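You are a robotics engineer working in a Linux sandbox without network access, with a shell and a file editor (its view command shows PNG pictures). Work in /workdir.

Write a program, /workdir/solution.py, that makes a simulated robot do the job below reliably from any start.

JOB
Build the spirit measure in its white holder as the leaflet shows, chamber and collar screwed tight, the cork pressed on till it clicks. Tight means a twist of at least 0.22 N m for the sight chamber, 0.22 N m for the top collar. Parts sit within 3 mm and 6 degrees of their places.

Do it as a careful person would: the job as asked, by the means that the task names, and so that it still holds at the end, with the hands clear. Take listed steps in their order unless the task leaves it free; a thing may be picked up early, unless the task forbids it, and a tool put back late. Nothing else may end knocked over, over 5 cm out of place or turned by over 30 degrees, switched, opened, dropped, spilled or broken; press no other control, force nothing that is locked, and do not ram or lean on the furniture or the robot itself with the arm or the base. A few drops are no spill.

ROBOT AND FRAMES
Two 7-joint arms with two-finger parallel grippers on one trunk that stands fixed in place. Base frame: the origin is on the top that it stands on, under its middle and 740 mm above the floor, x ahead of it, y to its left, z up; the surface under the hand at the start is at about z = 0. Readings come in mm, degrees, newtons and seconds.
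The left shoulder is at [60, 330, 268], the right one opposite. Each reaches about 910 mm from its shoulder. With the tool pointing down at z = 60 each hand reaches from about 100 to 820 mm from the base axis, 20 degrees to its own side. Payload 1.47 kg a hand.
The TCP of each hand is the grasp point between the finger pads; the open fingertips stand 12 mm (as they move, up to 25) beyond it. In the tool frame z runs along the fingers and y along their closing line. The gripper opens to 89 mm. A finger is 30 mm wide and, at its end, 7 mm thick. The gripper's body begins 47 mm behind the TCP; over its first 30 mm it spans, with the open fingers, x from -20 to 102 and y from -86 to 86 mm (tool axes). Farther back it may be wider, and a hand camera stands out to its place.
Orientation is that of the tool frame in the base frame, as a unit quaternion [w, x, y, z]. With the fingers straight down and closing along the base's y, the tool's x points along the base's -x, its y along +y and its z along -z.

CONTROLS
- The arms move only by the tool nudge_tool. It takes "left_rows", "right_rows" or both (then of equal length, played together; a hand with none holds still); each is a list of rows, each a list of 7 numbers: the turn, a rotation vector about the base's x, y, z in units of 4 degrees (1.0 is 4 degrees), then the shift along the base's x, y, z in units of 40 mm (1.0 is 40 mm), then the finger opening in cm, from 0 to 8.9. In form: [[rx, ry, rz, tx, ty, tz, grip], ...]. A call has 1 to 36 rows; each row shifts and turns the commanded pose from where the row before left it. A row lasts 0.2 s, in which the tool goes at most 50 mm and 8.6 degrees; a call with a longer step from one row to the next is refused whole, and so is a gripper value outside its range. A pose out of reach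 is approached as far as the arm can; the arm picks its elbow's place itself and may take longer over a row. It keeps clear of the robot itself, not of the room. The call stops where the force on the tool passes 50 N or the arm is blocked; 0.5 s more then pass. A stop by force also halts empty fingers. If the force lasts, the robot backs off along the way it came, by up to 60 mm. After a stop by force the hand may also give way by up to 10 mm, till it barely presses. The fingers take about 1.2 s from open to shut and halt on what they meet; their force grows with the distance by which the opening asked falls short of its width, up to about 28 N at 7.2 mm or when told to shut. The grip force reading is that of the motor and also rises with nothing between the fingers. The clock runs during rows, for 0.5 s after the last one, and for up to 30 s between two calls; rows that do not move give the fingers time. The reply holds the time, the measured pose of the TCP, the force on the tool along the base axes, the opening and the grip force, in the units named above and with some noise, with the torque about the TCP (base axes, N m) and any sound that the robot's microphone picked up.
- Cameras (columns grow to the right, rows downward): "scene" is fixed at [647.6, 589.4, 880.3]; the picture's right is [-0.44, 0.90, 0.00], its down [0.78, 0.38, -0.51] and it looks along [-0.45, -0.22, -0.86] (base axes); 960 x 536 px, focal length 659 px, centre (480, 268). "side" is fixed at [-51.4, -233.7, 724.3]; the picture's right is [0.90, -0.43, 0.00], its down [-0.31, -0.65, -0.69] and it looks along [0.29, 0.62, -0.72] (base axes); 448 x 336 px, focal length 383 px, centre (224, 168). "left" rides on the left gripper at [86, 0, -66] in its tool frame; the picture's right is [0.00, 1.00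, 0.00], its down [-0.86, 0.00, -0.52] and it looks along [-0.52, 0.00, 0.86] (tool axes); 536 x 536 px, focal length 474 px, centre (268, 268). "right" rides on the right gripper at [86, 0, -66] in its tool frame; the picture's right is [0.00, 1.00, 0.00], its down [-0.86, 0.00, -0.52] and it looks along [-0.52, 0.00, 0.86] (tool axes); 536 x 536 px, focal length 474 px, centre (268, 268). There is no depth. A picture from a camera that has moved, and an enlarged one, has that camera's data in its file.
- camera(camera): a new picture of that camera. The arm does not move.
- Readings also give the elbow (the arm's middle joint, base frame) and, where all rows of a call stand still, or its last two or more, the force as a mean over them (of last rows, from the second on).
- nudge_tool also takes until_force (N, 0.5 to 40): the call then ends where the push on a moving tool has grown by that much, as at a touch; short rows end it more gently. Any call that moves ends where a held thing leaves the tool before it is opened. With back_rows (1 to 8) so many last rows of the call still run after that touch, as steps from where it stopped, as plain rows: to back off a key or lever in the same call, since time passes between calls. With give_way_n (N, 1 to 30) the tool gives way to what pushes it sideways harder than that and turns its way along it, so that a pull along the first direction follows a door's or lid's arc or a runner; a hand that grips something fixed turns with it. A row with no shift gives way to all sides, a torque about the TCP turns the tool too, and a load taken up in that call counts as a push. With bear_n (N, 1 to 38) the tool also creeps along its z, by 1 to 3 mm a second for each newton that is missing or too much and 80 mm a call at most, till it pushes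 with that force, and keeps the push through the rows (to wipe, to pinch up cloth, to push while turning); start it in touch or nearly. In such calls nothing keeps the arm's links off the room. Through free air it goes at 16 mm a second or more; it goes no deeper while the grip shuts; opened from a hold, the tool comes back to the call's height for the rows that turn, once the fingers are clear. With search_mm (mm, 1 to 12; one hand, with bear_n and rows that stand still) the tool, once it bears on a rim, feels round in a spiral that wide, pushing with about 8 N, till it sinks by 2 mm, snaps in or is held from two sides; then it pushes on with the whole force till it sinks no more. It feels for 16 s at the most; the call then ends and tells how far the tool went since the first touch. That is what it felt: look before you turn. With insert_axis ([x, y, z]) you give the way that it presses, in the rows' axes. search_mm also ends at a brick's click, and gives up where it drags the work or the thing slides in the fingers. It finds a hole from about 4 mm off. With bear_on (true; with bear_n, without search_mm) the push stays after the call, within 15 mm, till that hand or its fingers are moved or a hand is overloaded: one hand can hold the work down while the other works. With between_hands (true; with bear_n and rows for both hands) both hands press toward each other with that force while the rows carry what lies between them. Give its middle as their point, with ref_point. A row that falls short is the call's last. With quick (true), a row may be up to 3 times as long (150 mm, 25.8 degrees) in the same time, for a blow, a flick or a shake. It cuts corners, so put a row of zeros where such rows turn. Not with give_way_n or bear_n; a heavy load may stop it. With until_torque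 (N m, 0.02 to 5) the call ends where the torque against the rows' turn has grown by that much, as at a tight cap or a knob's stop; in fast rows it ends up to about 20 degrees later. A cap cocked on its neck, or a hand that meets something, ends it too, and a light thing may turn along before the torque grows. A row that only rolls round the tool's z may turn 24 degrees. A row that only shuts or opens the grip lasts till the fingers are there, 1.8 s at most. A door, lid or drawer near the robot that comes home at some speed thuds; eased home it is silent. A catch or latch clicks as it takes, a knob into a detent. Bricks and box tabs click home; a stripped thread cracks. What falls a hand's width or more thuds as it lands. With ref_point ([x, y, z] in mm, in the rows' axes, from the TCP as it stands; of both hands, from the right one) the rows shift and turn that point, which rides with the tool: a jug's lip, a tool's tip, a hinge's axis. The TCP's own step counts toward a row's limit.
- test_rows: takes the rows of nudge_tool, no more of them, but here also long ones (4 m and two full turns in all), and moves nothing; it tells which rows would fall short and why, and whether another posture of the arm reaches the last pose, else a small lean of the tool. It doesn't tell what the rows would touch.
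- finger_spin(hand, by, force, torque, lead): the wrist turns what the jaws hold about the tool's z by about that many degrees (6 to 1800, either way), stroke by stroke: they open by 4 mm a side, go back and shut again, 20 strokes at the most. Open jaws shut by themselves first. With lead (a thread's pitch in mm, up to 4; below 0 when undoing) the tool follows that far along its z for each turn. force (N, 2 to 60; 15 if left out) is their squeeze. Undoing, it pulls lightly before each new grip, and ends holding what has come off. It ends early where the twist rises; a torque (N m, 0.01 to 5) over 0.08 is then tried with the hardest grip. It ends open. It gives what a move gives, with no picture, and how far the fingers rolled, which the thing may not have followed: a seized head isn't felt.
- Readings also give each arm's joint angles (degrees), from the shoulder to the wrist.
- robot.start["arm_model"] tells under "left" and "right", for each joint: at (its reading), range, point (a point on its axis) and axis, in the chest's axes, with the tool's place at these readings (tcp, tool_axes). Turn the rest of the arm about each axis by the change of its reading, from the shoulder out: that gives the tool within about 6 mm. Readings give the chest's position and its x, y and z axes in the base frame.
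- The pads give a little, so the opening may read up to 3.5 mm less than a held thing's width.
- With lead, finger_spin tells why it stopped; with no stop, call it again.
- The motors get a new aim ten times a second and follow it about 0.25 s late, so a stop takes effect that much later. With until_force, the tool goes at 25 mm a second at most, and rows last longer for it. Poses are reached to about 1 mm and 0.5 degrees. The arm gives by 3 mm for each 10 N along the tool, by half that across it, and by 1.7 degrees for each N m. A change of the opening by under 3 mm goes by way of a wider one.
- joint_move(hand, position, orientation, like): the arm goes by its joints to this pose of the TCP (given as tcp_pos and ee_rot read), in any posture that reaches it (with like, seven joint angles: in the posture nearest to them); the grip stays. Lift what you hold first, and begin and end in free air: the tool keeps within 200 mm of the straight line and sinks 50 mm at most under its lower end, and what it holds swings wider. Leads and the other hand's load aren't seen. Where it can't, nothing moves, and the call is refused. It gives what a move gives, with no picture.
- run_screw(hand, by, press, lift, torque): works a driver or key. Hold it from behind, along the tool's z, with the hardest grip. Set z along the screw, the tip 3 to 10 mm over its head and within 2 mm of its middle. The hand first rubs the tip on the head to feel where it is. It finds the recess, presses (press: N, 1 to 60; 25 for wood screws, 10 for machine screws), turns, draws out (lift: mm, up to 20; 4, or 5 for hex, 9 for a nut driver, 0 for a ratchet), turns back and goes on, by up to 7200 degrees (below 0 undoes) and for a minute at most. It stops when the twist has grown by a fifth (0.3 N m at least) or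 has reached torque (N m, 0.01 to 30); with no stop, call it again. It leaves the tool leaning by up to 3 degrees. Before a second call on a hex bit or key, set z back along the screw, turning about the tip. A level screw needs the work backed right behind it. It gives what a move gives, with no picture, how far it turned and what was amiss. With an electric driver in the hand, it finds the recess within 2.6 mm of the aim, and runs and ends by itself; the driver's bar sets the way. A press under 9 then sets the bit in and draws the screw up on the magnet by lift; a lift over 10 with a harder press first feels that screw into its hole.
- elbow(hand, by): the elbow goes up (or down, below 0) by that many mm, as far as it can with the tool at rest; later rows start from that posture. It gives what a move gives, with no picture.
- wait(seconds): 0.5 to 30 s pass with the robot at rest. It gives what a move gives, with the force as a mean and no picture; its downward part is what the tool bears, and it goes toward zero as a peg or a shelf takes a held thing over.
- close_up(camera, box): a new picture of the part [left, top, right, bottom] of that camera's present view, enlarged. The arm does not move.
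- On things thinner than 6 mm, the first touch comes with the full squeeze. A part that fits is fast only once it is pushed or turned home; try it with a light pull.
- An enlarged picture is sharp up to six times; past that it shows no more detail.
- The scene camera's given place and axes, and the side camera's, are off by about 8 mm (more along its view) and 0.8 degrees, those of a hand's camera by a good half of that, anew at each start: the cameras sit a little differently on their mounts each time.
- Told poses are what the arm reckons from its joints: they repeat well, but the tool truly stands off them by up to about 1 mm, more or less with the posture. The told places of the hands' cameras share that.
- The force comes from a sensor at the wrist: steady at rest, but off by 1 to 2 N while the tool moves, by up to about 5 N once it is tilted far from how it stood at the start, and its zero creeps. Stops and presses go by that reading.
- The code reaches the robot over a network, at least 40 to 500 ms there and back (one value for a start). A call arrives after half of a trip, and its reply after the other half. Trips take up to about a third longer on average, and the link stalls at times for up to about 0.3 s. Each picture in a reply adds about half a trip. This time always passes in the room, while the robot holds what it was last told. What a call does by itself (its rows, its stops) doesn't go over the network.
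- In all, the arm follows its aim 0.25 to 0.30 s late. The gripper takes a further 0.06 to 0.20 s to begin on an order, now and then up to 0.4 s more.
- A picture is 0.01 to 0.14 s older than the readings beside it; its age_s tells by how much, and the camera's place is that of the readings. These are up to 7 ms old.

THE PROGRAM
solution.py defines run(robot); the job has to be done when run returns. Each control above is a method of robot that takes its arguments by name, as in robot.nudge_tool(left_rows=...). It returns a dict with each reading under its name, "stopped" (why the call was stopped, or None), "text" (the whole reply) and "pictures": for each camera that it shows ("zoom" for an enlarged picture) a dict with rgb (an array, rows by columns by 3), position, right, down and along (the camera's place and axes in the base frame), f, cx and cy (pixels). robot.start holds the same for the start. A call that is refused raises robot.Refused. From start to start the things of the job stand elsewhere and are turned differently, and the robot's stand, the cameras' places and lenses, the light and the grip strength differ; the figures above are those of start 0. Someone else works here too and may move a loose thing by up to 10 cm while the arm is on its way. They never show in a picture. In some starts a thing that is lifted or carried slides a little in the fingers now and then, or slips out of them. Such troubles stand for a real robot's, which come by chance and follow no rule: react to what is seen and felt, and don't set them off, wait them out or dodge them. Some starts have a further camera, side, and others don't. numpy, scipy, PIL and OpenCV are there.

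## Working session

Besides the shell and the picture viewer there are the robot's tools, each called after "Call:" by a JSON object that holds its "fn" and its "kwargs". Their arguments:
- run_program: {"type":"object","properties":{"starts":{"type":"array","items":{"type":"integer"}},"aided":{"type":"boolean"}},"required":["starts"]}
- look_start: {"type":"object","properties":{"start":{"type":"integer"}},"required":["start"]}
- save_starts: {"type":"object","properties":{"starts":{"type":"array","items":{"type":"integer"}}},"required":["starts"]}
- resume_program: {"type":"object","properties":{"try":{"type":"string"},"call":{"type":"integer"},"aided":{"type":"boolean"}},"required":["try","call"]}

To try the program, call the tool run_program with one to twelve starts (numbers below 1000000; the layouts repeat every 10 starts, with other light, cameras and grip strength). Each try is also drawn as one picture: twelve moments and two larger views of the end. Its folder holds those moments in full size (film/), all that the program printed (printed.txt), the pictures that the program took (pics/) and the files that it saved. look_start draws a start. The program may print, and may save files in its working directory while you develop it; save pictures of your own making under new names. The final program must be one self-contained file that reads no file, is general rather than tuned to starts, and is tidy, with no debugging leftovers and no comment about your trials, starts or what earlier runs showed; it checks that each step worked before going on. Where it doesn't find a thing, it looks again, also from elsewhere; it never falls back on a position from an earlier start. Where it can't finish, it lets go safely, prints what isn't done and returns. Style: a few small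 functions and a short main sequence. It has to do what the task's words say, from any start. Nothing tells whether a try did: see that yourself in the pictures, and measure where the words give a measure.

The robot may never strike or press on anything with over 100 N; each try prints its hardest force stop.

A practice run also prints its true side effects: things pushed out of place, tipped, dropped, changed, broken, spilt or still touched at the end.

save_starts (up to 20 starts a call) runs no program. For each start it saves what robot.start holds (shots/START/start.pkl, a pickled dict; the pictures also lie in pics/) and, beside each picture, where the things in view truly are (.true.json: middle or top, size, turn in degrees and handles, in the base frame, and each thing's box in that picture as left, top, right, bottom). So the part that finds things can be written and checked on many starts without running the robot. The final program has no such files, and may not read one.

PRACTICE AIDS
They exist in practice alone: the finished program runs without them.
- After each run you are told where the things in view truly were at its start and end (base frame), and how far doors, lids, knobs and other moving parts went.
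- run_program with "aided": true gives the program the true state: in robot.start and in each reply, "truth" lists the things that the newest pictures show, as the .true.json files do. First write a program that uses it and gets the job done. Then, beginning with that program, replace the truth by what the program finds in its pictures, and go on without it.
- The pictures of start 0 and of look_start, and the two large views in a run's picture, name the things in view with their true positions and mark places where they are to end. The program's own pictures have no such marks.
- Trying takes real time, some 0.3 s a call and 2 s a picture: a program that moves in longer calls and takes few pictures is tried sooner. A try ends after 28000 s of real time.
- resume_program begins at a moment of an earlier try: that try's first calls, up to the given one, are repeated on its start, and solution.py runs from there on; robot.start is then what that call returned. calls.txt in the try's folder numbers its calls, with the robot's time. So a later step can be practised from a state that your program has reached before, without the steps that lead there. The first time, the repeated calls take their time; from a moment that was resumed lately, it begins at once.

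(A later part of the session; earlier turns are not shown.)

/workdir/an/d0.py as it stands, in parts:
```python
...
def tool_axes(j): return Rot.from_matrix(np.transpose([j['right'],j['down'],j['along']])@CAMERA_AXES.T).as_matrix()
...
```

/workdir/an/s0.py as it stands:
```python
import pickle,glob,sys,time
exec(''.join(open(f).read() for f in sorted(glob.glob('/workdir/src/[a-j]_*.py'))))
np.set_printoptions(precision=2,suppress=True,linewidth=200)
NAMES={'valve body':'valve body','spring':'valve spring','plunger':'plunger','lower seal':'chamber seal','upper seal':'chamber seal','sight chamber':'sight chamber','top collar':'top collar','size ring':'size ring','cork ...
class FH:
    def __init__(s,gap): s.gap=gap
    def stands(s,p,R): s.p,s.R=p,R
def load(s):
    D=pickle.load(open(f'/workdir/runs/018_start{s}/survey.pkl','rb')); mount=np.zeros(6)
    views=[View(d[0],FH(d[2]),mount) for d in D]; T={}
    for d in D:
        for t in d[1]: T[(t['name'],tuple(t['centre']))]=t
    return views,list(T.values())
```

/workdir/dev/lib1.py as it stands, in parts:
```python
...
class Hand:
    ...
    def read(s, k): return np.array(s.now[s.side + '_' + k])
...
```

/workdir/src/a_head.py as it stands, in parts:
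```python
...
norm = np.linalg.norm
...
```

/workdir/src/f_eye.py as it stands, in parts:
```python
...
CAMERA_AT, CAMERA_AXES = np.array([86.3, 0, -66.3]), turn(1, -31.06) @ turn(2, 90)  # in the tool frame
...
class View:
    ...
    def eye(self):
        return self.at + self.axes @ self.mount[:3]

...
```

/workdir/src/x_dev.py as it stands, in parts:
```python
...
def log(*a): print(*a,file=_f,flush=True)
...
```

```bash
cd /workdir; grep -an "" runs/036_start118/log.txt | awk '/ADD spring call 183/{c=1} c==1' | sed -E 's/\[[0-9.,]{20,}\]//' | head -12 | cut -c1-260; grep -an "" runs/036_start118/log.txt | awk '/ADD spring call 227/{c=1} c==1' | sed -E 's/\[[0-9.,]{20,}\]//' | head -32 | cut -c1-260; sed -n '138,143p;188,192p' runs/036_start118/calls.txt | cut -c1-400
```

```text
216:ADD spring call 183 t=445 real=600
217:PICK spring call 183 t=445 real=600
218:    #184 452s nudge  p=[155.2 417.1 110.9] lean=20 yaw=180 gap=29.7 g=0.1 F=[ 0.7  0.1 -0.1]    
219:    #185 454s joint  p=[120.4 432.6 121. ] lean=25 yaw=-142 gap=29.7 g=0.0 F=[ 0.9 -0.1  0. ] q=[-40 -47 -11 171 -11  81  -3]   
220:    #186 456s joint  p=[101.  439.4 126.4] lean=30 yaw=-105 gap=29.7 g=0.1 F=[1.1 0.1 0.2] q=[-70 -39  -3 167   0  82   4]   
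221:    #188 460s nudge 5 p=[ 96.6 421.1  54.1] lean=30 yaw=-105 gap=29.7 g=0.2 F=[0.8 0.1 0.1]    
222:  JUMP [-2.6  0.   0. ]
223:  FIT pick spring v46 m=0.53 p=[ 95.7 418.2  -0.2] d=[ 0.1 -0.4 -0.2] lean=0.0 yaw=101 ERR=[-0.3 -0.8 -0.2] tilt=0
224:    #190 462s nudge  p=[ 96.4 419.9  49.9] lean=30 yaw=-105 gap=29.7 g=0.1 F=[ 0.4 -0.1  0.3]    
225:    #191 463s nudge 4 p=[ 96.3 420.   49.8] lean=30 yaw=-105 gap=29.7 g=0.0 F=[ 0.7 -0.2  0.2]    
226:  TROUBLE in pick: something is in the way of the fingers at the spring
227:  TROUBLE in add: something is in the way of the fingers at the spring
269:ADD spring call 227 t=546 real=732
270:PICK spring call 227 t=546 real=732
271:    #228 553s nudge  p=[ -3.1 474.9 156.4] lean=20 yaw=-30 gap=29.7 g=0.1 F=[ 0.6 -0.4  0.3]    
272:    #229 555s joint  p=[ 96.9 440.  125.9] lean=30 yaw=-90 gap=29.7 g=0.0 F=[0.8 0.1 0.6] q=[-86 -40   5 168   7  82   4]   
273:    test_rows left hand would fall short: row 4 (row 4: the arm would meet the robot's body; short by 20.0 mm and 0.0 degrees; no clear posture reaches the last pose from here; it does with the tool turned by [11.0
274:    test_rows left hand would fall short: row 6, 7, 8 (row 6: the arm would meet the robot's body; short by 7.0 mm and 4.0 degrees; no clear posture reaches the last pose from here)
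275:    test_rows left hand would fall short: row 4 (row 4: the arm would meet the robot's body; short by 7.0 mm and 1.0 degrees; another posture of the arm reaches the last pose)
276:    #233 558s joint  p=[101.8 439.  125.9] lean=30 yaw=-105 gap=29.7 g=0.0 F=[ 0.9 -0.3  0.5] q=[-73 -39   1 167   2  82   2]   
277:    #235 562s nudge 5 p=[ 97.2 420.5  54.5] lean=30 yaw=-105 gap=29.7 g=0.1 F=[0.8 0.3 0. ]    
278:  JUMP [-1.6  0.4 -0. ]
279:  FIT pick spring v53 m=0.55 p=[ 96.  418.5   0.1] d=[-0.6  0.2  0.1] lean=0.0 yaw=103 ERR=[ 0.  -0.5  0.1] tilt=0
280:    #237 564s nudge  p=[ 96.9 419.7  50.5] lean=30 yaw=-105 gap=29.7 g=0.1 F=[1.1 0.2 0.3]    
281:    #238 566s nudge 4 p=[ 96.1 418.7  44.9] lean=30 yaw=-105 gap=29.7 g=0.0 F=[1.2 0.4 0.2]    
282:    #239 567s nudge  p=[ 96.1 418.8  44.9] lean=30 yaw=-105 gap=14.7 g=11.4 F=[1.  0.2 0.1]    
283:    #240 568s nudge  p=[ 96.1 418.8  44.9] lean=30 yaw=-105 gap=14.7 g=11.1 F=[1.1 0.5 0.3]    
284:    #241 570s nudge  p=[ 96.1 418.8  44.9] lean=30 yaw=-105 gap=14.7 g=10.8 F=[0.9 0.4 0.2]    
285:  JUMP [-2.6  0.2  0.1]
286:  FIT check_grip spring v54 m=0.56 p=[ 95.8 418.2   0.3] d=[0.1 0.2 0. ] lean=0.6 yaw=97 ERR=[-0.2 -0.7  0.3] tilt=0
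287:PUT_ON spring call 242 t=570 real=758
288:    #243 572s joint  p=[101.3 441.5 131.4] lean=30 yaw=-105 gap=14.7 g=11.1 F=[1.1 0.1 0. ] q=[-74 -39   2 166   2  83   1]   
289:    #244 574s joint  p=[186.5 474.7 145.7] lean=30 yaw=-143 gap=14.7 g=10.7 F=[ 0.8  0.  -0.1] q=[-42 -23  -4 153  -4  80  -6]   
290:    #245 576s joint  p=[308.3 447.8 140.6] lean=30 yaw=-180 gap=14.7 g=10.4 F=[ 0.7  0.1 -0.2] q=[-11  -7  -7 139 -10  76 -13]   
291:  JUMP [-3.3  0.2  0.4]
292:  FIT check_grip spring v55 m=0.59 p=[307.  447.9  96.1] d=[-0.   0.   0.1] lean=0.6 yaw=30 ERR=[-0.8  0.9  0.1] tilt=0
293:  SLID spring [-3.5  0.3  0.4] 0.7
294:    #248 579s nudge 4 p=[301.9 449.1 119.1] lean=29 yaw=-180 gap=14.7 g=11.3 F=[ 0.6 -0.1 -0.3]    
295:  JUMP [-2.6  0.2  0.3]
296:  FIT check_grip spring v56 m=0.66 p=[301.3 449.   74.3] d=[-0. -0. -0.] lean=0.4 yaw=29 ERR=[-1.7  0.   0.3] tilt=1
297:  FIT sight_base valve body v57 m=0.58 p=[301.9 449.1   5.9] d=[-1.8  0.8  0.3] lean=0.3 yaw=0 ERR=[-2.6  0.3 -0.2] tilt=0
298:    #250 582s nudge 4 p=[300.2 449.6 115.3] lean=29 yaw=-180 gap=14.7 g=11.1 F=[ 0.6 -0.3 -0.2]    
299:    #251 583s nudge 4 p=[300.7 449.9 109.9] lean=29 yaw=-180 gap=14.7 g=10.9 F=[0.7 0.  0.1]    
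300:    #252 587s nudge 4 p=[300.9 449.6  97.1] lean=29 yaw=-180 gap=14.7 g=11.3 F=[1.  0.4 2.1]    
138 345.9 s nudge_tool
139 346.3 s close_up
140 347.8 s nudge_tool
141 349.3 s nudge_tool
142 350.9 s nudge_tool
143 353.1 s nudge_tool
188 459.9 s nudge_tool
189 460.3 s close_up
190 461.8 s nudge_tool
191 463.3 s nudge_tool
192 464.8 s nudge_tool
```

```bash
cd /workdir; for r in runs/036*; do echo $r $(grep -ac JUMP $r/log.txt); done; grep -a -B2 JUMP runs/036_start118/log.txt | grep -aE "JUMP|#" | cut -c1-110 | awk '/JUMP/{print prev, $0} {prev=$0}' | head -50; ls an; cat runs/036_start118/pics/139_zoom.json; cat runs/036_start118/pics/000_left.json
```

```text
runs/036_start110 0
runs/036_start112 1
runs/036_start116 2
runs/036_start117 6
runs/036_start118 118
runs/036_start119 5
    #32 59s joint  p=[319.1 434.9 119.6] lean=0 yaw=150 gap=88.9 g=0.0 F=[ 0.3 -0.3  0. ] q=[-24 -29   2 163     JUMP [-1.8  0.4 -0.4]
    #34 63s joint  p=[300.3 493.8 162.3] lean=0 yaw=-90 gap=88.9 g=0.1 F=[0.1 0.  0. ] q=[-36 -32   2 157   1    JUMP [-1.5  0.2 -0.2]
    #36 67s joint  p=[278.1 445.8 119. ] lean=0 yaw=0 gap=88.9 g=0.1 F=[ 0.1 -0.1  0.2] q=[-33 -38   6 169   5   JUMP [-1.3  0.2 -0.5]
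    #40 76s joint  p=[300.2 397.7 162.5] lean=0 yaw=90 gap=88.9 g=0.1 F=[ 0.  -0.1  0.1] q=[ -20  -43    4  16   JUMP [-1.2  0.4 -0.2]
    #42 94s joint  p=[246.8 555.2 134.3] lean=0 yaw=120 gap=88.9 g=0.1 F=[-0.1  0.3  0. ] q=[ -50  -28    0  1   JUMP [-0.7  0.4 -0.2]
    #46 102s joint  p=[216.5 585.  134.7] lean=0 yaw=-30 gap=88.9 g=0.0 F=[0.3 0.1 0.2] q=[-59 -26   1 158   1   JUMP [-1.4 -0.   0.3]
    #48 107s joint  p=[204.3 663.3 134.1] lean=0 yaw=-30 gap=88.9 g=0.1 F=[ 0.3 -0.3 -0.3] q=[-67 -12   0 147    JUMP [-1.7 -0.4 -0.2]
    #51 113s joint  p=[243.5 663.1 134. ] lean=0 yaw=-150 gap=88.9 g=0.1 F=[-0.1 -0.2  0. ] q=[-58  -9  -3 144   JUMP [-1.8 -0.1 -0.8]
    #54 121s joint  p=[452.9 422.2 125.6] lean=0 yaw=150 gap=88.9 g=0.1 F=[ 0.  -0.1 -0.1] q=[-13  -4   0 140    JUMP [-1.4  0.2 -0.3]
    #56 126s joint  p=[434.3 453.8 125. ] lean=0 yaw=-90 gap=88.9 g=0.1 F=[ 0.3 -0.4  0. ] q=[-20  -5   2 141    JUMP [-1.5 -0.2 -0.5]
    #58 132s joint  p=[405.4 344.2 125. ] lean=0 yaw=-120 gap=88.9 g=0.0 F=[ 0.2 -0.1  0.2] q=[ -5 -15   2 151   JUMP [-1.2 -0.2 -0.6]
    #60 136s joint  p=[404.9 306.5 125. ] lean=0 yaw=120 gap=88.9 g=0.1 F=[ 0.  -0.2  0. ] q=[  2 -15   2 151    JUMP [-1.5  0.1 -1.1]
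    #63 143s joint  p=[191.3 519.6 123.3] lean=20 yaw=-150 gap=88.9 g=0.0 F=[ 0.3  0.  -0.3] q=[-49 -23  -1 15   JUMP [-2.5  0.2 -0.1]
    #68 159s joint  p=[ 94.6 597.1 141.8] lean=0 yaw=30 gap=88.9 g=0.2 F=[ 0.2 -0.1 -0.2] q=[-80 -35  -3 163     JUMP [-1.8  0.  -0. ]
    #70 164s joint  p=[114.  630.3 141.7] lean=0 yaw=-90 gap=88.9 g=0.1 F=[ 0.4 -0.3  0.1] q=[-76 -26  -4 157    JUMP [-1.6  0.1  0. ]
    #73 178s joint  p=[231.9 373.6 118.4] lean=20 yaw=-150 gap=88.9 g=0.1 F=[ 0.5 -0.1 -0.4] q=[-15 -35  -4 16   JUMP [-2.6 -0.3  0.3]
    #75 181s joint  p=[209.5 292.4 118.1] lean=20 yaw=120 gap=88.9 g=0.1 F=[ 0.3 -0.1 -0.2] q=[ 30 -46  -1 172   JUMP [-2.3 -0.  -0.1]
    #77 187s joint  p=[268.  315.6 146.8] lean=0 yaw=-180 gap=88.9 g=0.0 F=[ 0.  -0.2  0. ] q=[  5 -54  -1 171   JUMP [-1.7 -0.  -0.3]
    #83 202s joint  p=[123.9 471.4 112. ] lean=20 yaw=-120 gap=88.9 g=0.0 F=[ 0.2 -0.2 -0.1] q=[-61 -39  -3 16   JUMP [-2.6 -0.2 -0.7]
    #86 206s joint  p=[ -5.  477.  156.1] lean=20 yaw=-30 gap=88.9 g=0.0 F=[ 0.6 -0.3 -0.1] q=[-118  -46   -7    JUMP [-2.6  0.3 -0.3]
    #88 217s joint  p=[127.3 635.5 126.9] lean=0 yaw=-60 gap=88.9 g=0.0 F=[-0.1 -0.2 -0.5] q=[-82 -22   5 157    JUMP [-1.8 -0.5 -0.3]
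    #90 221s joint  p=[160.5 616.1 126.6] lean=0 yaw=-180 gap=88.9 g=0.0 F=[ 0.3 -0.1  0.1] q=[-73 -24   2 159   JUMP [-1.3  0.4 -0.2]
    #92 234s joint  p=[ 91.8 622.2 126.8] lean=0 yaw=-90 gap=88.9 g=0.0 F=[ 0.4 -0.1  0. ] q=[-85 -26   1 160    JUMP [-1.6  0.2 -0.3]
    #94 238s joint  p=[ 72.9 588.4 126.9] lean=0 yaw=30 gap=88.9 g=0.1 F=[0.2 0.2 0.1] q=[-87 -36   0 166   0    JUMP [-1.3  0.1  0.1]
    #98 253s joint  p=[209.6 304.  112.7] lean=20 yaw=150 gap=88.9 g=0.0 F=[ 0.5 -0.2  0. ] q=[ 16 -42   0 170   JUMP [-2.5 -0.2  0.3]
    #101 257s joint  p=[187.8 385.4 112.4] lean=20 yaw=-120 gap=88.9 g=0.1 F=[0.6 0.1 0.2] q=[-38 -48   2 173    JUMP [-2.3 -0.1 -0.3]
    #103 264s joint  p=[105.7 649.8 121.6] lean=0 yaw=-90 gap=88.9 g=0.1 F=[ 0.3 -0.1 -0.1] q=[-78 -19  -4 155   JUMP [-1.4 -0.1 -0.1]
    #105 268s joint  p=[ 86.6 616.7 120.5] lean=0 yaw=30 gap=88.9 g=0.1 F=[ 0.3 -0.4  0.2] q=[-82 -27  -3 162    JUMP [-1.5  0.  -0.1]
    #108 281s joint  p=[309.1 508.8 126.7] lean=0 yaw=-30 gap=88.9 g=0.1 F=[0.3 0.  0.1] q=[-35 -23  -1 158      JUMP [-1. -0.  0.]
    #110 285s joint  p=[347.4 509.2 126.8] lean=0 yaw=-150 gap=88.9 g=0.0 F=[ 0.4 -0.3  0. ] q=[-27 -16  -4 15   JUMP [-1.8  0.3 -0.3]
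    #115 306s nudge 5 p=[114.6 606.4  87.6] lean=0 yaw=-105 gap=43.6 g=0.1 F=[0.4 0.  0.2]       JUMP [-1.4  0.3 -0.1]
    #121 316s nudge  p=[114.8 606.7 148.7] lean=0 yaw=-105 gap=28.4 g=21.9 F=[ 0.2  0.1 -0.8]       JUMP [-1.  -0.2 -0.3]
    #124 321s joint  p=[301.6 450.  114.7] lean=1 yaw=166 gap=28.4 g=21.9 F=[ 0.5 -0.2 -0.9] q=[-26 -31   0 16   JUMP [-1.   0.2  0.2]
    #127 324s nudge 4 p=[301.1 449.3  92.1] lean=1 yaw=166 gap=28.4 g=21.9 F=[ 0.4 -0.1 -0.7]       JUMP [-1.1 -0.1 -0.3]
    #133 335s nudge  p=[301.6 449.6 144.9] lean=1 yaw=166 gap=43.6 g=0.0 F=[ 0.5 -0.1  0. ]       JUMP [-1.2 -0.1  0.2]
    #138 346s nudge 5 p=[ 97.2 421.9  54.3] lean=30 yaw=-105 gap=29.7 g=0.0 F=[0.7 0.1 0.2]       JUMP [-2.9  0.2  0.3]
    #146 359s joint  p=[-56.4 526.9 380.8] lean=28 yaw=60 gap=88.9 g=0.1 F=[ 0.8 -0.1  0. ] q=[-103  -32    2    JUMP [-0.7 -0.1  0.7]
    #174 406s joint  p=[327.8 407.9 221.3] lean=0 yaw=120 gap=88.9 g=0.1 F=[ 0.6 -0.2  0.3] q=[-18 -38   1 151   JUMP [-1.5 -0.1 -0.1]
    #177 412s joint  p=[304.1 497.5 220.9] lean=0 yaw=-90 gap=88.9 g=0.1 F=[0.4 0.1 0.5] q=[-36 -35   1 149      JUMP [-1.7  0.1  0.1]
    #179 440s joint  p=[ 95.6 476.6 111.4] lean=20 yaw=-90 gap=88.9 g=0.0 F=[0.9 0.  0.3] q=[-77 -42  -4 170     JUMP [-1.7  0.5 -0.2]
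    #182 445s joint  p=[155.3 417.1 111.1] lean=20 yaw=-180 gap=88.9 g=0.0 F=[ 0.4 -0.2 -0.2] q=[ -9 -55 -21 1   JUMP [-2.1  0.   0.1]
    #188 460s nudge 5 p=[ 96.6 421.1  54.1] lean=30 yaw=-105 gap=29.7 g=0.2 F=[0.8 0.1 0.1]       JUMP [-2.6  0.   0. ]
    #207 488s joint  p=[549.5 288.7 380.2] lean=28 yaw=30 gap=88.9 g=0.1 F=[ 0.5 -0.2 -0.2] q=[  -6   31    7    JUMP [-1.   0.6 -0.1]
    #219 508s joint  p=[344.9 472.7 221.6] lean=0 yaw=-150 gap=88.9 g=0.1 F=[ 0.6  0.1 -0.2] q=[-23 -30  -4 14   JUMP [-0.8  0.3 -0.4]
    #221 512s joint  p=[262.5 472.6 222. ] lean=0 yaw=-30 gap=88.9 g=0.1 F=[0.6 0.  0.3] q=[-33 -47  -2 156  -   JUMP [-1.5  0.3 -0. ]
    #223 542s joint  p=[125.3 469.7 112. ] lean=20 yaw=-120 gap=88.9 g=0.1 F=[ 0.9 -0.1  0.2] q=[-60 -40  -3 1   JUMP [-2.6  0.1 -0.1]
    #226 546s joint  p=[ -3.3 475.1 155.6] lean=20 yaw=-30 gap=88.9 g=0.0 F=[0.6 0.  0.7] q=[-118  -47   -7  1   JUMP [-2.5  0.2  0.1]
    #235 562s nudge 5 p=[ 97.2 420.5  54.5] lean=30 yaw=-105 gap=29.7 g=0.1 F=[0.8 0.3 0. ]       JUMP [-1.6  0.4 -0. ]
    #241 570s nudge  p=[ 96.1 418.8  44.9] lean=30 yaw=-105 gap=14.7 g=10.8 F=[0.9 0.4 0.2]       JUMP [-2.6  0.2  0.1]
    #245 576s joint  p=[308.3 447.8 140.6] lean=30 yaw=-180 gap=14.7 g=10.4 F=[ 0.7  0.1 -0.2] q=[-11  -7  -7    JUMP [-3.3  0.2  0.4]
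c1.py
c2.py
c3.py
c4.py
c5.py
camat.py
camb.py
core0.py
d0.py
d1.py
d10.py
d11.py
d12.py
d13.py
d14.py
d2.py
d3.py
d4.py
d5.py
d6.py
d7.py
d8.py
d9.py
err.py
h1.py
h2.py
h3.py
h4.py
h5.py
holders.pkl
lean.py
noise.py
s0.py
s1.py
s2.py
s3.py
s4.py
s5.py
s6.py
stats.py
track.py
{"position": [-16.9, 729.7, 413.1], "right": [-0.0013, 1.0, -0.0016], "down": [0.8562, 0.0019, 0.5166], "along": [0.5166, -0.0007, -0.8562], "f": 473.9, "cx": 268.0, "cy": 268.0, "age_s": 0.103}cat: runs/036_start118/pics/139_zoom.json: No such file or directory
```

```bash
cd /workdir; cat an/camb.py; ls runs/036_start118/pics | sed -n 20,60p | tr '\n' ' '
```

```text
exec(open('/workdir/an/d0.py').read())
for run in sys.argv[1:]:
    P={}; 
    for l in open(f'runs/{run}/log.txt',errors='ignore'):
        m=re.match(r'    #(\d+) (\d+)s (\w+).*? p=\[([^\]]*)\]',l)
        if m: P[int(m[1])]=(np.array(m[4].split(),float),m[3])
    rows=[]; fs=sorted(glob.glob(f'runs/{run}/pics/*_zoom.json')+glob.glob(f'runs/{run}/pics/*_left.json'))[1:]
    keys=sorted(P); k0=0
    for f in fs:
        j=json.load(open(f)); R=tool_axes(j); q=j['position']-R@[86.55,0,-65.7]
        c=[k for k in keys if k>=k0 and k+1 not in P and norm(P[k][0]-q)<2.5][:1]
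        if c and c[0]-k0<14 or c and not rows: k0=c[0]+1; rows.append((R,np.array(j['position'])-P[c[0]][0],P[c[0]][0],P[c[0]][1]))
    for kind in ('nudge','joint'):
        rr=[r for r in rows if r[3]==kind]
        A=np.vstack([np.c_[r[0],np.eye(3)] for r in rr]); y=np.hstack([r[1] for r in rr]); x=np.linalg.lstsq(A,y,rcond=None)[0]; res=(y-A@x).reshape(-1,3)
        print(run,kind,len(rr),'of',len(fs),'c',x[:3],'b',x[3:],'rms',res.std(0),'max',np.abs(res).max(0))
    j=json.load(open(f'runs/{run}/pics/000_left.json'))
021_left.png 025_left.json 025_left.png 028_left.json 028_left.png 034_left.json 034_left.png 038_left.json 038_left.png 042_zoom.json 042_zoom.png 045_zoom.json 045_zoom.png 047_zoom.json 047_zoom.png 053_zoom.json 053_zoom.png 056_zoom.json 056_zoom.png 061_zoom.json 061_zoom.png 064_zoom.json 064_zoom.png 067_zoom.json 067_zoom.png 072_zoom.json 072_zoom.png 074_zoom.json 074_zoom.png 077_zoom.json 077_zoom.png 079_zoom.json 079_zoom.png 083_zoom.json 083_zoom.png 087_zoom.json 087_zoom.png 090_zoom.json 090_zoom.png 092_zoom.json 092_zoom.png 
```

```bash
cd /workdir; cat > an/camc.py <<'E'
exec(open('/workdir/an/d0.py').read())
np.set_printoptions(precision=2,suppress=True,linewidth=200)
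def rows_of(run):
    P={}
    for l in open(f'runs/{run}/log.txt',errors='ignore'):
        m=re.match(r'    #(\d+) (\d+)s (\w+).*? p=\[([^\]]*)\]',l)
        if m: P[int(m[1])]=(np.array(m[4].split(),float),m[3])
    calls=[int(l.split()[0]) for l in open(f'runs/{run}/calls.txt') if l.split()[0].isdigit() and l.split()[-1] in('close_up','camera')]
    fs=sorted(glob.glob(f'runs/{run}/pics/*_zoom.json')+glob.glob(f'runs/{run}/pics/*_left.json'),key=lambda f:int(os.path.basename(f).split('_')[0]))[1:]
    rows=[]
    if len(fs)!=len(calls): print('count',len(fs),len(calls))
    for f,c in zip(fs,calls):
        j=json.load(open(f)); k=max(k for k in P if k<c); R=tool_axes(j)
        if norm(j['position']-R@CAMERA_AT-P[k][0])<6: rows.append((R,np.array(j['position'])-P[k][0],P[k][0],P[k][1]))
    return rows
if __name__=='__main__':
  for run in [os.path.basename(r) for a in sys.argv[1:] for r in sorted(glob.glob('runs/'+a))]:
    rr=rows_of(run)
    if len(rr)<20: print(run,'few',len(rr)); continue
    A=np.vstack([np.c_[r[0],np.eye(3)] for r in rr]); y=np.hstack([r[1] for r in rr]); x=np.linalg.lstsq(A,y,rcond=None)[0]; res=(y-A@x).reshape(-1,3)
    j=json.load(open(f'runs/{run}/pics/000_left.json'))
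    print(run,len(rr),'c',x[:3],'b',x[3:],'rms',res.std(0),'f',j['f'])
E
OMP_NUM_THREADS=1 python3 an/camc.py '036*' '035*' '032*'; head -5 runs/036_start118/calls.txt
```

```text
036_start110 85 c [ 86.33  -0.04 -66.34] b [-0.46 -0.35 -0.4 ] rms [0.16 0.18 0.23] f 473.9
036_start112 104 c [ 86.34   0.1  -66.48] b [ 0.07  0.75 -0.67] rms [0.21 0.21 0.28] f 473.9
036_start116 85 c [ 86.41  -0.   -66.02] b [ 0.26  0.69 -0.16] rms [0.21 0.19 0.23] f 473.9
036_start117 158 c [ 86.35   0.08 -66.25] b [-0.01  0.73 -0.41] rms [0.23 0.19 0.25] f 473.9
036_start118 156 c [ 84.87   0.05 -63.9 ] b [-0.13 -0.59 -0.45] rms [0.24 0.27 0.24] f 473.9
036_start119 85 c [ 86.32   0.12 -66.45] b [ 0.68 -0.37 -0.68] rms [0.21 0.2  0.27] f 473.9
035_start104 134 c [ 86.33   0.03 -66.3 ] b [ 0.7   0.53 -0.6 ] rms [0.21 0.2  0.22] f 473.9
035_start110 197 c [ 86.32  -0.05 -66.36] b [-0.49 -0.34 -0.44] rms [0.2  0.19 0.25] f 473.9
035_start111 31 c [ 86.33   0.07 -65.99] b [-0.39  0.42  0.05] rms [0.4  0.61 0.5 ] f 473.9
035_start112 132 c [ 86.36   0.06 -66.31] b [ 0.1   0.73 -0.51] rms [0.27 0.2  0.26] f 473.9
035_start114 95 c [ 86.33  -0.01 -66.39] b [ 0.48  0.51 -0.52] rms [0.17 0.17 0.21] f 473.9
035_start115 85 c [ 86.36   0.06 -66.28] b [ 0.5   0.01 -0.34] rms [0.21 0.25 0.26] f 473.9
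032_start104 237 c [ 86.34   0.02 -66.27] b [ 0.68  0.5  -0.49] rms [0.21 0.2  0.25] f 473.9
032_start105 99 c [ 86.34  -0.11 -66.06] b [-0.2   0.47 -0.12] rms [0.22 0.21 0.29] f 473.9
032_start107 119 c [ 86.37   0.11 -66.31] b [ 0.51  0.5  -0.52] rms [0.23 0.18 0.22] f 473.9
032_start108 87 c [ 86.33  -0.01 -66.41] b [-0.02  0.56 -0.52] rms [0.19 0.21 0.24] f 473.9
032_start109 87 c [ 86.37   0.01 -66.41] b [ 0.34 -0.31 -0.46] rms [0.17 0.19 0.21] f 473.9
032_start113 102 c [ 86.33   0.02 -66.32] b [-0.45  0.61 -0.62] rms [0.18 0.16 0.19] f 473.9
1 1.2 s joint_move
2 4.1 s joint_move
3 6.2 s joint_move
4 8.3 s joint_move
5 8.7 s camera
```

```bash
cd /workdir; cat > an/camd.py <<'E'
__name__='x'
exec(open('/workdir/an/camc.py').read())
allr={'nudge':[],'joint':[],'finge':[]}
for run in [os.path.basename(r) for a in sys.argv[1:] for r in sorted(glob.glob('runs/'+a))]:
    rr=rows_of(run)
    if len(rr)<60: continue
    A=np.vstack([np.c_[r[0],np.eye(3)] for r in rr]); y=np.hstack([r[1] for r in rr]); x=np.linalg.lstsq(A,y,rcond=None)[0]; res=(y-A@x).reshape(-1,3)
    for r,e in zip(rr,res): allr[r[3]].append(e)
    print(run,x[:3],end=' | ')
print()
for k,v in allr.items():
    if v: v=np.array(v); print(k,len(v),'mean',v.mean(0),'sd',v.std(0),'pct',np.percentile(norm(v,axis=1),[50,90,99,99.9,100]))
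E
OMP_NUM_THREADS=1 python3 an/camd.py '036*' '035*' '032*' '031*' '030*' '029*' '028*' '027*' 2>&1 | grep -v count; python3 - <<'E'
import pickle,glob,numpy as np
from scipy.spatial.transform import Rotation as Rot
for f in sorted(glob.glob('/workdir/shots/*/start.pkl'),key=lambda f:int(f.split('/')[-2])):
    s=pickle.load(open(f,'rb')); o=[]
    for h in('left','right'):
        R=Rot.from_quat(np.roll(s[h+'_ee_rot'],-1)).as_matrix(); j=s['pictures'][h]
        o.append(((np.array(j['position'])-s[h+'_tcp_pos'])@R).round(1).tolist()+[round(j['f'])])
    print(f.split('/')[-2],o)
E
```

```text
Traceback (most recent call last):
  File "/workdir/an/camd.py", line 2, in <module>
    exec(open('/workdir/an/camc.py').read())
    ~~~~^^^^^^^^^^^^^^^^^^^^^^^^^^^^^^^^^^^^
  File "<string>", line 1, in <module>
  File "<string>", line 1, in <module>
  File "<string>", line 2, in <module>
  File "<string>", line 151, in <module>
AttributeError: 'NoneType' object has no attribute '__dict__'. Did you mean: '__dir__'?
0 [[87.1, -0.3, -65.7, 474], [85.6, 0.5, -66.9, 474]]
1 [[85.9, -0.5, -65.7, 474], [87.4, -0.0, -66.9, 474]]
2 [[86.0, -0.4, -65.5, 474], [87.4, 0.5, -67.0, 474]]
3 [[87.2, -0.1, -65.7, 474], [85.6, 0.5, -66.9, 474]]
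4 [[85.9, 0.6, -65.7, 474], [86.7, -1.1, -67.1, 474]]
5 [[86.3, 0.6, -65.8, 474], [86.5, -1.2, -67.2, 474]]
6 [[87.1, 0.5, -65.7, 474], [85.7, -0.2, -66.9, 474]]
7 [[85.8, 0.1, -65.7, 474], [87.7, -0.5, -66.8, 474]]
8 [[87.3, -0.5, -65.9, 474], [86.3, 1.2, -67.0, 474]]
9 [[86.8, 0.6, -65.5, 474], [85.6, -0.2, -66.9, 474]]
10 [[86.3, -0.6, -65.8, 474], [87.0, 0.7, -66.8, 474]]
11 [[86.4, 1.0, -65.5, 474], [85.8, -1.4, -67.0, 474]]
12 [[86.6, 0.4, -65.9, 474], [85.6, -0.2, -66.8, 474]]
13 [[86.1, -0.4, -65.8, 474], [87.2, 0.5, -66.6, 474]]
14 [[86.6, -0.8, -65.9, 474], [86.9, 1.2, -67.0, 474]]
15 [[87.0, 0.3, -65.7, 474], [85.5, -0.7, -66.8, 474]]
16 [[86.7, 0.4, -65.6, 474], [85.7, -0.3, -66.9, 474]]
17 [[87.3, 0.3, -65.5, 474], [85.1, 0.4, -66.9, 474]]
18 [[86.1, 0.4, -65.8, 474], [86.6, -0.9, -66.8, 474]]
19 [[86.2, -0.4, -65.6, 474], [87.4, 0.3, -67.0, 474]]
20 [[87.0, 0.3, -65.4, 474], [85.5, 0.0, -67.0, 474]]
21 [[86.9, 0.4, -65.8, 474], [86.0, -0.7, -66.7, 474]]
22 [[86.5, -0.6, -66.0, 474], [86.7, 1.1, -66.9, 474]]
23 [[87.1, -0.6, -65.4, 474], [85.7, 0.8, -67.0, 474]]
24 [[86.7, -0.7, -65.8, 474], [86.4, 1.0, -66.8, 474]]
25 [[86.9, 0.1, -65.6, 474], [85.1, -0.2, -66.8, 474]]
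26 [[86.1, 0.5, -65.9, 474], [86.4, -0.7, -66.9, 474]]
27 [[86.1, -0.7, -64.9, 474], [87.2, 0.9, -66.7, 474]]
28 [[86.3, -0.5, -65.8, 474], [86.9, 0.5, -67.2, 474]]
29 [[86.8, 0.7, -65.6, 474], [85.2, -0.6, -67.0, 474]]
30 [[84.8, -0.8, -62.9, 474], [87.0, 0.9, -67.0, 474]]
31 [[86.7, -0.5, -65.9, 474], [86.8, 0.6, -66.8, 474]]
32 [[87.1, -0.1, -65.6, 474], [85.5, 0.4, -66.8, 474]]
33 [[85.9, 0.8, -65.7, 474], [86.7, -1.2, -66.8, 474]]
34 [[86.7, -0.4, -65.3, 474], [85.7, 1.1, -66.8, 474]]
35 [[86.3, -0.8, -65.6, 474], [86.8, 0.8, -67.0, 474]]
36 [[86.7, 0.2, -65.9, 474], [86.0, 0.8, -66.7, 474]]
37 [[87.2, -0.3, -65.5, 474], [86.3, 1.1, -66.9, 474]]
38 [[86.9, -0.4, -65.6, 474], [86.0, 1.1, -66.9, 474]]
39 [[85.7, -0.1, -65.5, 474], [87.5, -0.6, -66.9, 474]]
```

```bash
cd /workdir; python3 - <<'E'
s=open('an/camc.py').read(); open('an/camlib.py','w').write(s[:s.index("if __name__")])
s=open('an/camd.py').read().replace("__name__='x'\n","").replace('camc','camlib'); open('an/camd.py','w').write(s)
E
OMP_NUM_THREADS=1 python3 an/camd.py '036*' '035*' '032*' '031*' '030*' '029*' '028*' '027*' 2>&1 | grep -v count
```

```text
nudge 1346 mean [ 0.01  0.   -0.01] sd [0.19 0.18 0.23] pct [0.29 0.5  0.78 1.11 1.12]
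joint 2216 mean [-0.   -0.    0.01] sd [0.24 0.23 0.26] pct [0.32 0.63 1.07 1.25 1.69]
```

```bash
cd /workdir; for r in 110 112 116 117 119; do echo == $r; grep -aE "^(ADD|PICK|PRESS|SET_DOWN|PUT_ON|SCREW)|SLID|LOWER|TROUBLE in add" runs/036_start$r/log.txt | sed -E 's/ call.*//' | grep -vE "^(PUT_ON|ADD)" | tr '\n' ';' | sed -E 's/ +/ /g'; echo; done; grep -ah MOUNT runs/03[0-6]*/log.txt | awk '{print}' | tr -d '\n' | sed 's/MOUNT/\n/g' | sort -u | awk '{printf "%s|",$0}' | sed -E 's/ +/ /g'
```

```text
== 110
PICK valve body; LOWER valve body [ 0.6 -0.4] [ 0.4 -0.2] 0.1;PICK spring; LOWER spring [-0. 0.3] [-0.1 0.1] 0.9;PICK plunger; LOWER plunger [ 0.3 -0.2] [1.1 0.2] -0.0;PICK lower seal;PICK sight chamber; LOWER sight chamber [0.8 0.7] [0.6 0.4] 9.5;SCREW sight chamber;PICK upper seal;PICK top collar; LOWER top collar [0.1 0.5] [0.2 0. ] 9.0;SCREW top collar;PICK size ring; LOWER size ring [ 0.3 -0.6] [ 1. -0.2] 0.4;PICK cork; LOWER cork [0.1 0.1] [0.9 0.3] 0.7;
== 112
PICK valve body; LOWER valve body [0.2 0.1] [ 0.5 -0.1] 0.1;PICK spring; TROUBLE in add: the spring is no longer where it was;PICK spring; LOWER spring [-0.2 -0.2] [0.6 0.3] -0.3;PICK plunger; LOWER plunger [-0.7 0.6] [0.1 0.1] 0.0;PICK lower seal; SLID lower seal [0.6 0.2 0.1] 9.0;PICK sight chamber; LOWER sight chamber [-0.1 -0.2] [-0.1 0.1] 9.2;SCREW sight chamber;PICK upper seal;PICK top collar; LOWER top collar [-0.6 -0.7] [-0.4 -0.6] 9.6;SCREW top collar;PICK size ring; LOWER size ring [-0.6 -0.3] [0. 0.1] 0.4;PICK cork; LOWER cork [-0.2 0.2] [0.5 0.3] 0.6;
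== 116
PICK valve body; LOWER valve body [-0.2 0. ] [0.1 0.2] -0.4;PICK spring; LOWER spring [-0.5 0.5] [0.5 0.7] -0.2;PICK plunger; LOWER plunger [ 0.4 -0.3] [ 0.1 -0. ] -0.0;PICK lower seal;PICK sight chamber; LOWER sight chamber [-0.7 0.2] [0.1 0.1] 9.0;SCREW sight chamber;PICK upper seal;PICK top collar; LOWER top collar [0.2 0. ] [0.3 0.3] 9.5;SCREW top collar;PICK size ring; LOWER size ring [0.1 0. ] [0.4 0. ] 0.7;PICK cork; LOWER cork [-0.1 -0.3] [-0. -0.1] 0.3;
== 117
PICK valve body; LOWER valve body [ 0.1 -0.3] [ 0.4 -0.4] -0.1;PICK spring; TROUBLE in add: the spring cannot be reached;PICK spring; TROUBLE in add: the spring cannot be reached;PICK spring; TROUBLE in add: the spring cannot be reached;PICK spring;SET_DOWN ;PICK spring;SET_DOWN ;PICK spring; LOWER spring [0. 0.6] [0.2 0.3] 0.3;PICK plunger; LOWER plunger [ 0.8 -0.1] [ 0. -0.5] -1.4;PICK lower seal;PICK sight chamber; LOWER sight chamber [-0.2 -0.5] [ 0.4 -0. ] 8.9;SCREW sight chamber;PICK upper seal; SLID upper seal [0.3 0.1 0.5] 4.9;PICK top collar; TROUBLE in add: the top collar is no longer where it was;PICK top collar; LOWER top collar [0.3 0.6] [0.1 0.2] 9.2;SCREW top collar;PICK size ring; LOWER size ring [ 1.4 -0.6] [ 0.7 -0.2] 0.1;PICK cork; LOWER cork [-0.9 -0.1] [ 0.4 -0.1] 0.5;
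== 119
PICK valve body; LOWER valve body [ 0.3 -0.1] [0.4 0.1] 0.0;PICK spring; LOWER spring [0.1 0.6] [0.1 0.3] 0.3;PICK plunger; LOWER plunger [-0.1 -0.2] [0.5 0.1] -0.2;PICK lower seal; SLID lower seal [-0.1 0.2 0.9] 8.3;PICK sight chamber; LOWER sight chamber [-0.1 0.5] [-0.3 0.2] 9.3;SCREW sight chamber;PICK upper seal; SLID upper seal [ 1.5 -0.8 -1.1] 1.1; SLID upper seal [ 0.1 -0.1 1.3] 6.2;PICK top collar; LOWER top collar [ 0.6 -0.1] [1. 0.2] 9.8;SCREW top collar;PICK size ring; LOWER size ring [-0.2 -0.6] [ 0.1 -0.3] 0.4;PICK cork; LOWER cork [-0.4 -0.3] [0.4 0.1] 0.3;
 | [ 44. -183. -1154. -47. 68. -39.] | [ 201. 200. -1142. 3. 28. -27.] | [ 56. -273. -232. 19. 44. 2.] | [ 6. 77. 561. -43. -23. 27.] | [ 62. 18. -712. 21. 16. -27.] | [ 74. -291. -37. -7. -57. 9.] | [ 91. -42. -656. 54. 2. 9.] | [ 91. -339. 17. 41. -11. 29.] | [ -18. -189. -163. 29. 21. 4.] | [ -55. -376. 129. 19. -28. 64.] | [ 137. -309. -72. 2. -17. 6.] | [ 165. -286. -92. 3. -22. 3.] | [ 199. 41. -443. 25. 39. -21.] | [ 26. 671. 727. -1. -27. -40.] | [ 299. 219. -568. 28. 15. -6.] | [ 413. -222. -448. 0. 13. 12.] | [ 436. 144. -519. -81. -27. 36.] | [ 444. 409. -774. -25. 38. -21.] | [ 447. 351. -713. -30. 37. -16.] | [ 97. 142. 647. 6. 19. 41.] | [-218. -362. -265. 9. -20. 18.] | [-225. 382. 674. 15. -17. -32.] | [-235. 388. 666. 16. -14. -33.] | [-316. 76. -271. 12. 5. -14.] | [-380. -352. -701. 14. -11. 7.] | [-389. -267. 576. 39. 44. 24.] | [-485. 277. 710. -11. 29. 31.]| [-96. 14. 159. 1. -20. 23.] | [179. 208. 287. 9. -9. -6.] | [362. 149. 634. -4. -32. 8.] | [374. 117. 672. -6. -35. 5.] |
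```

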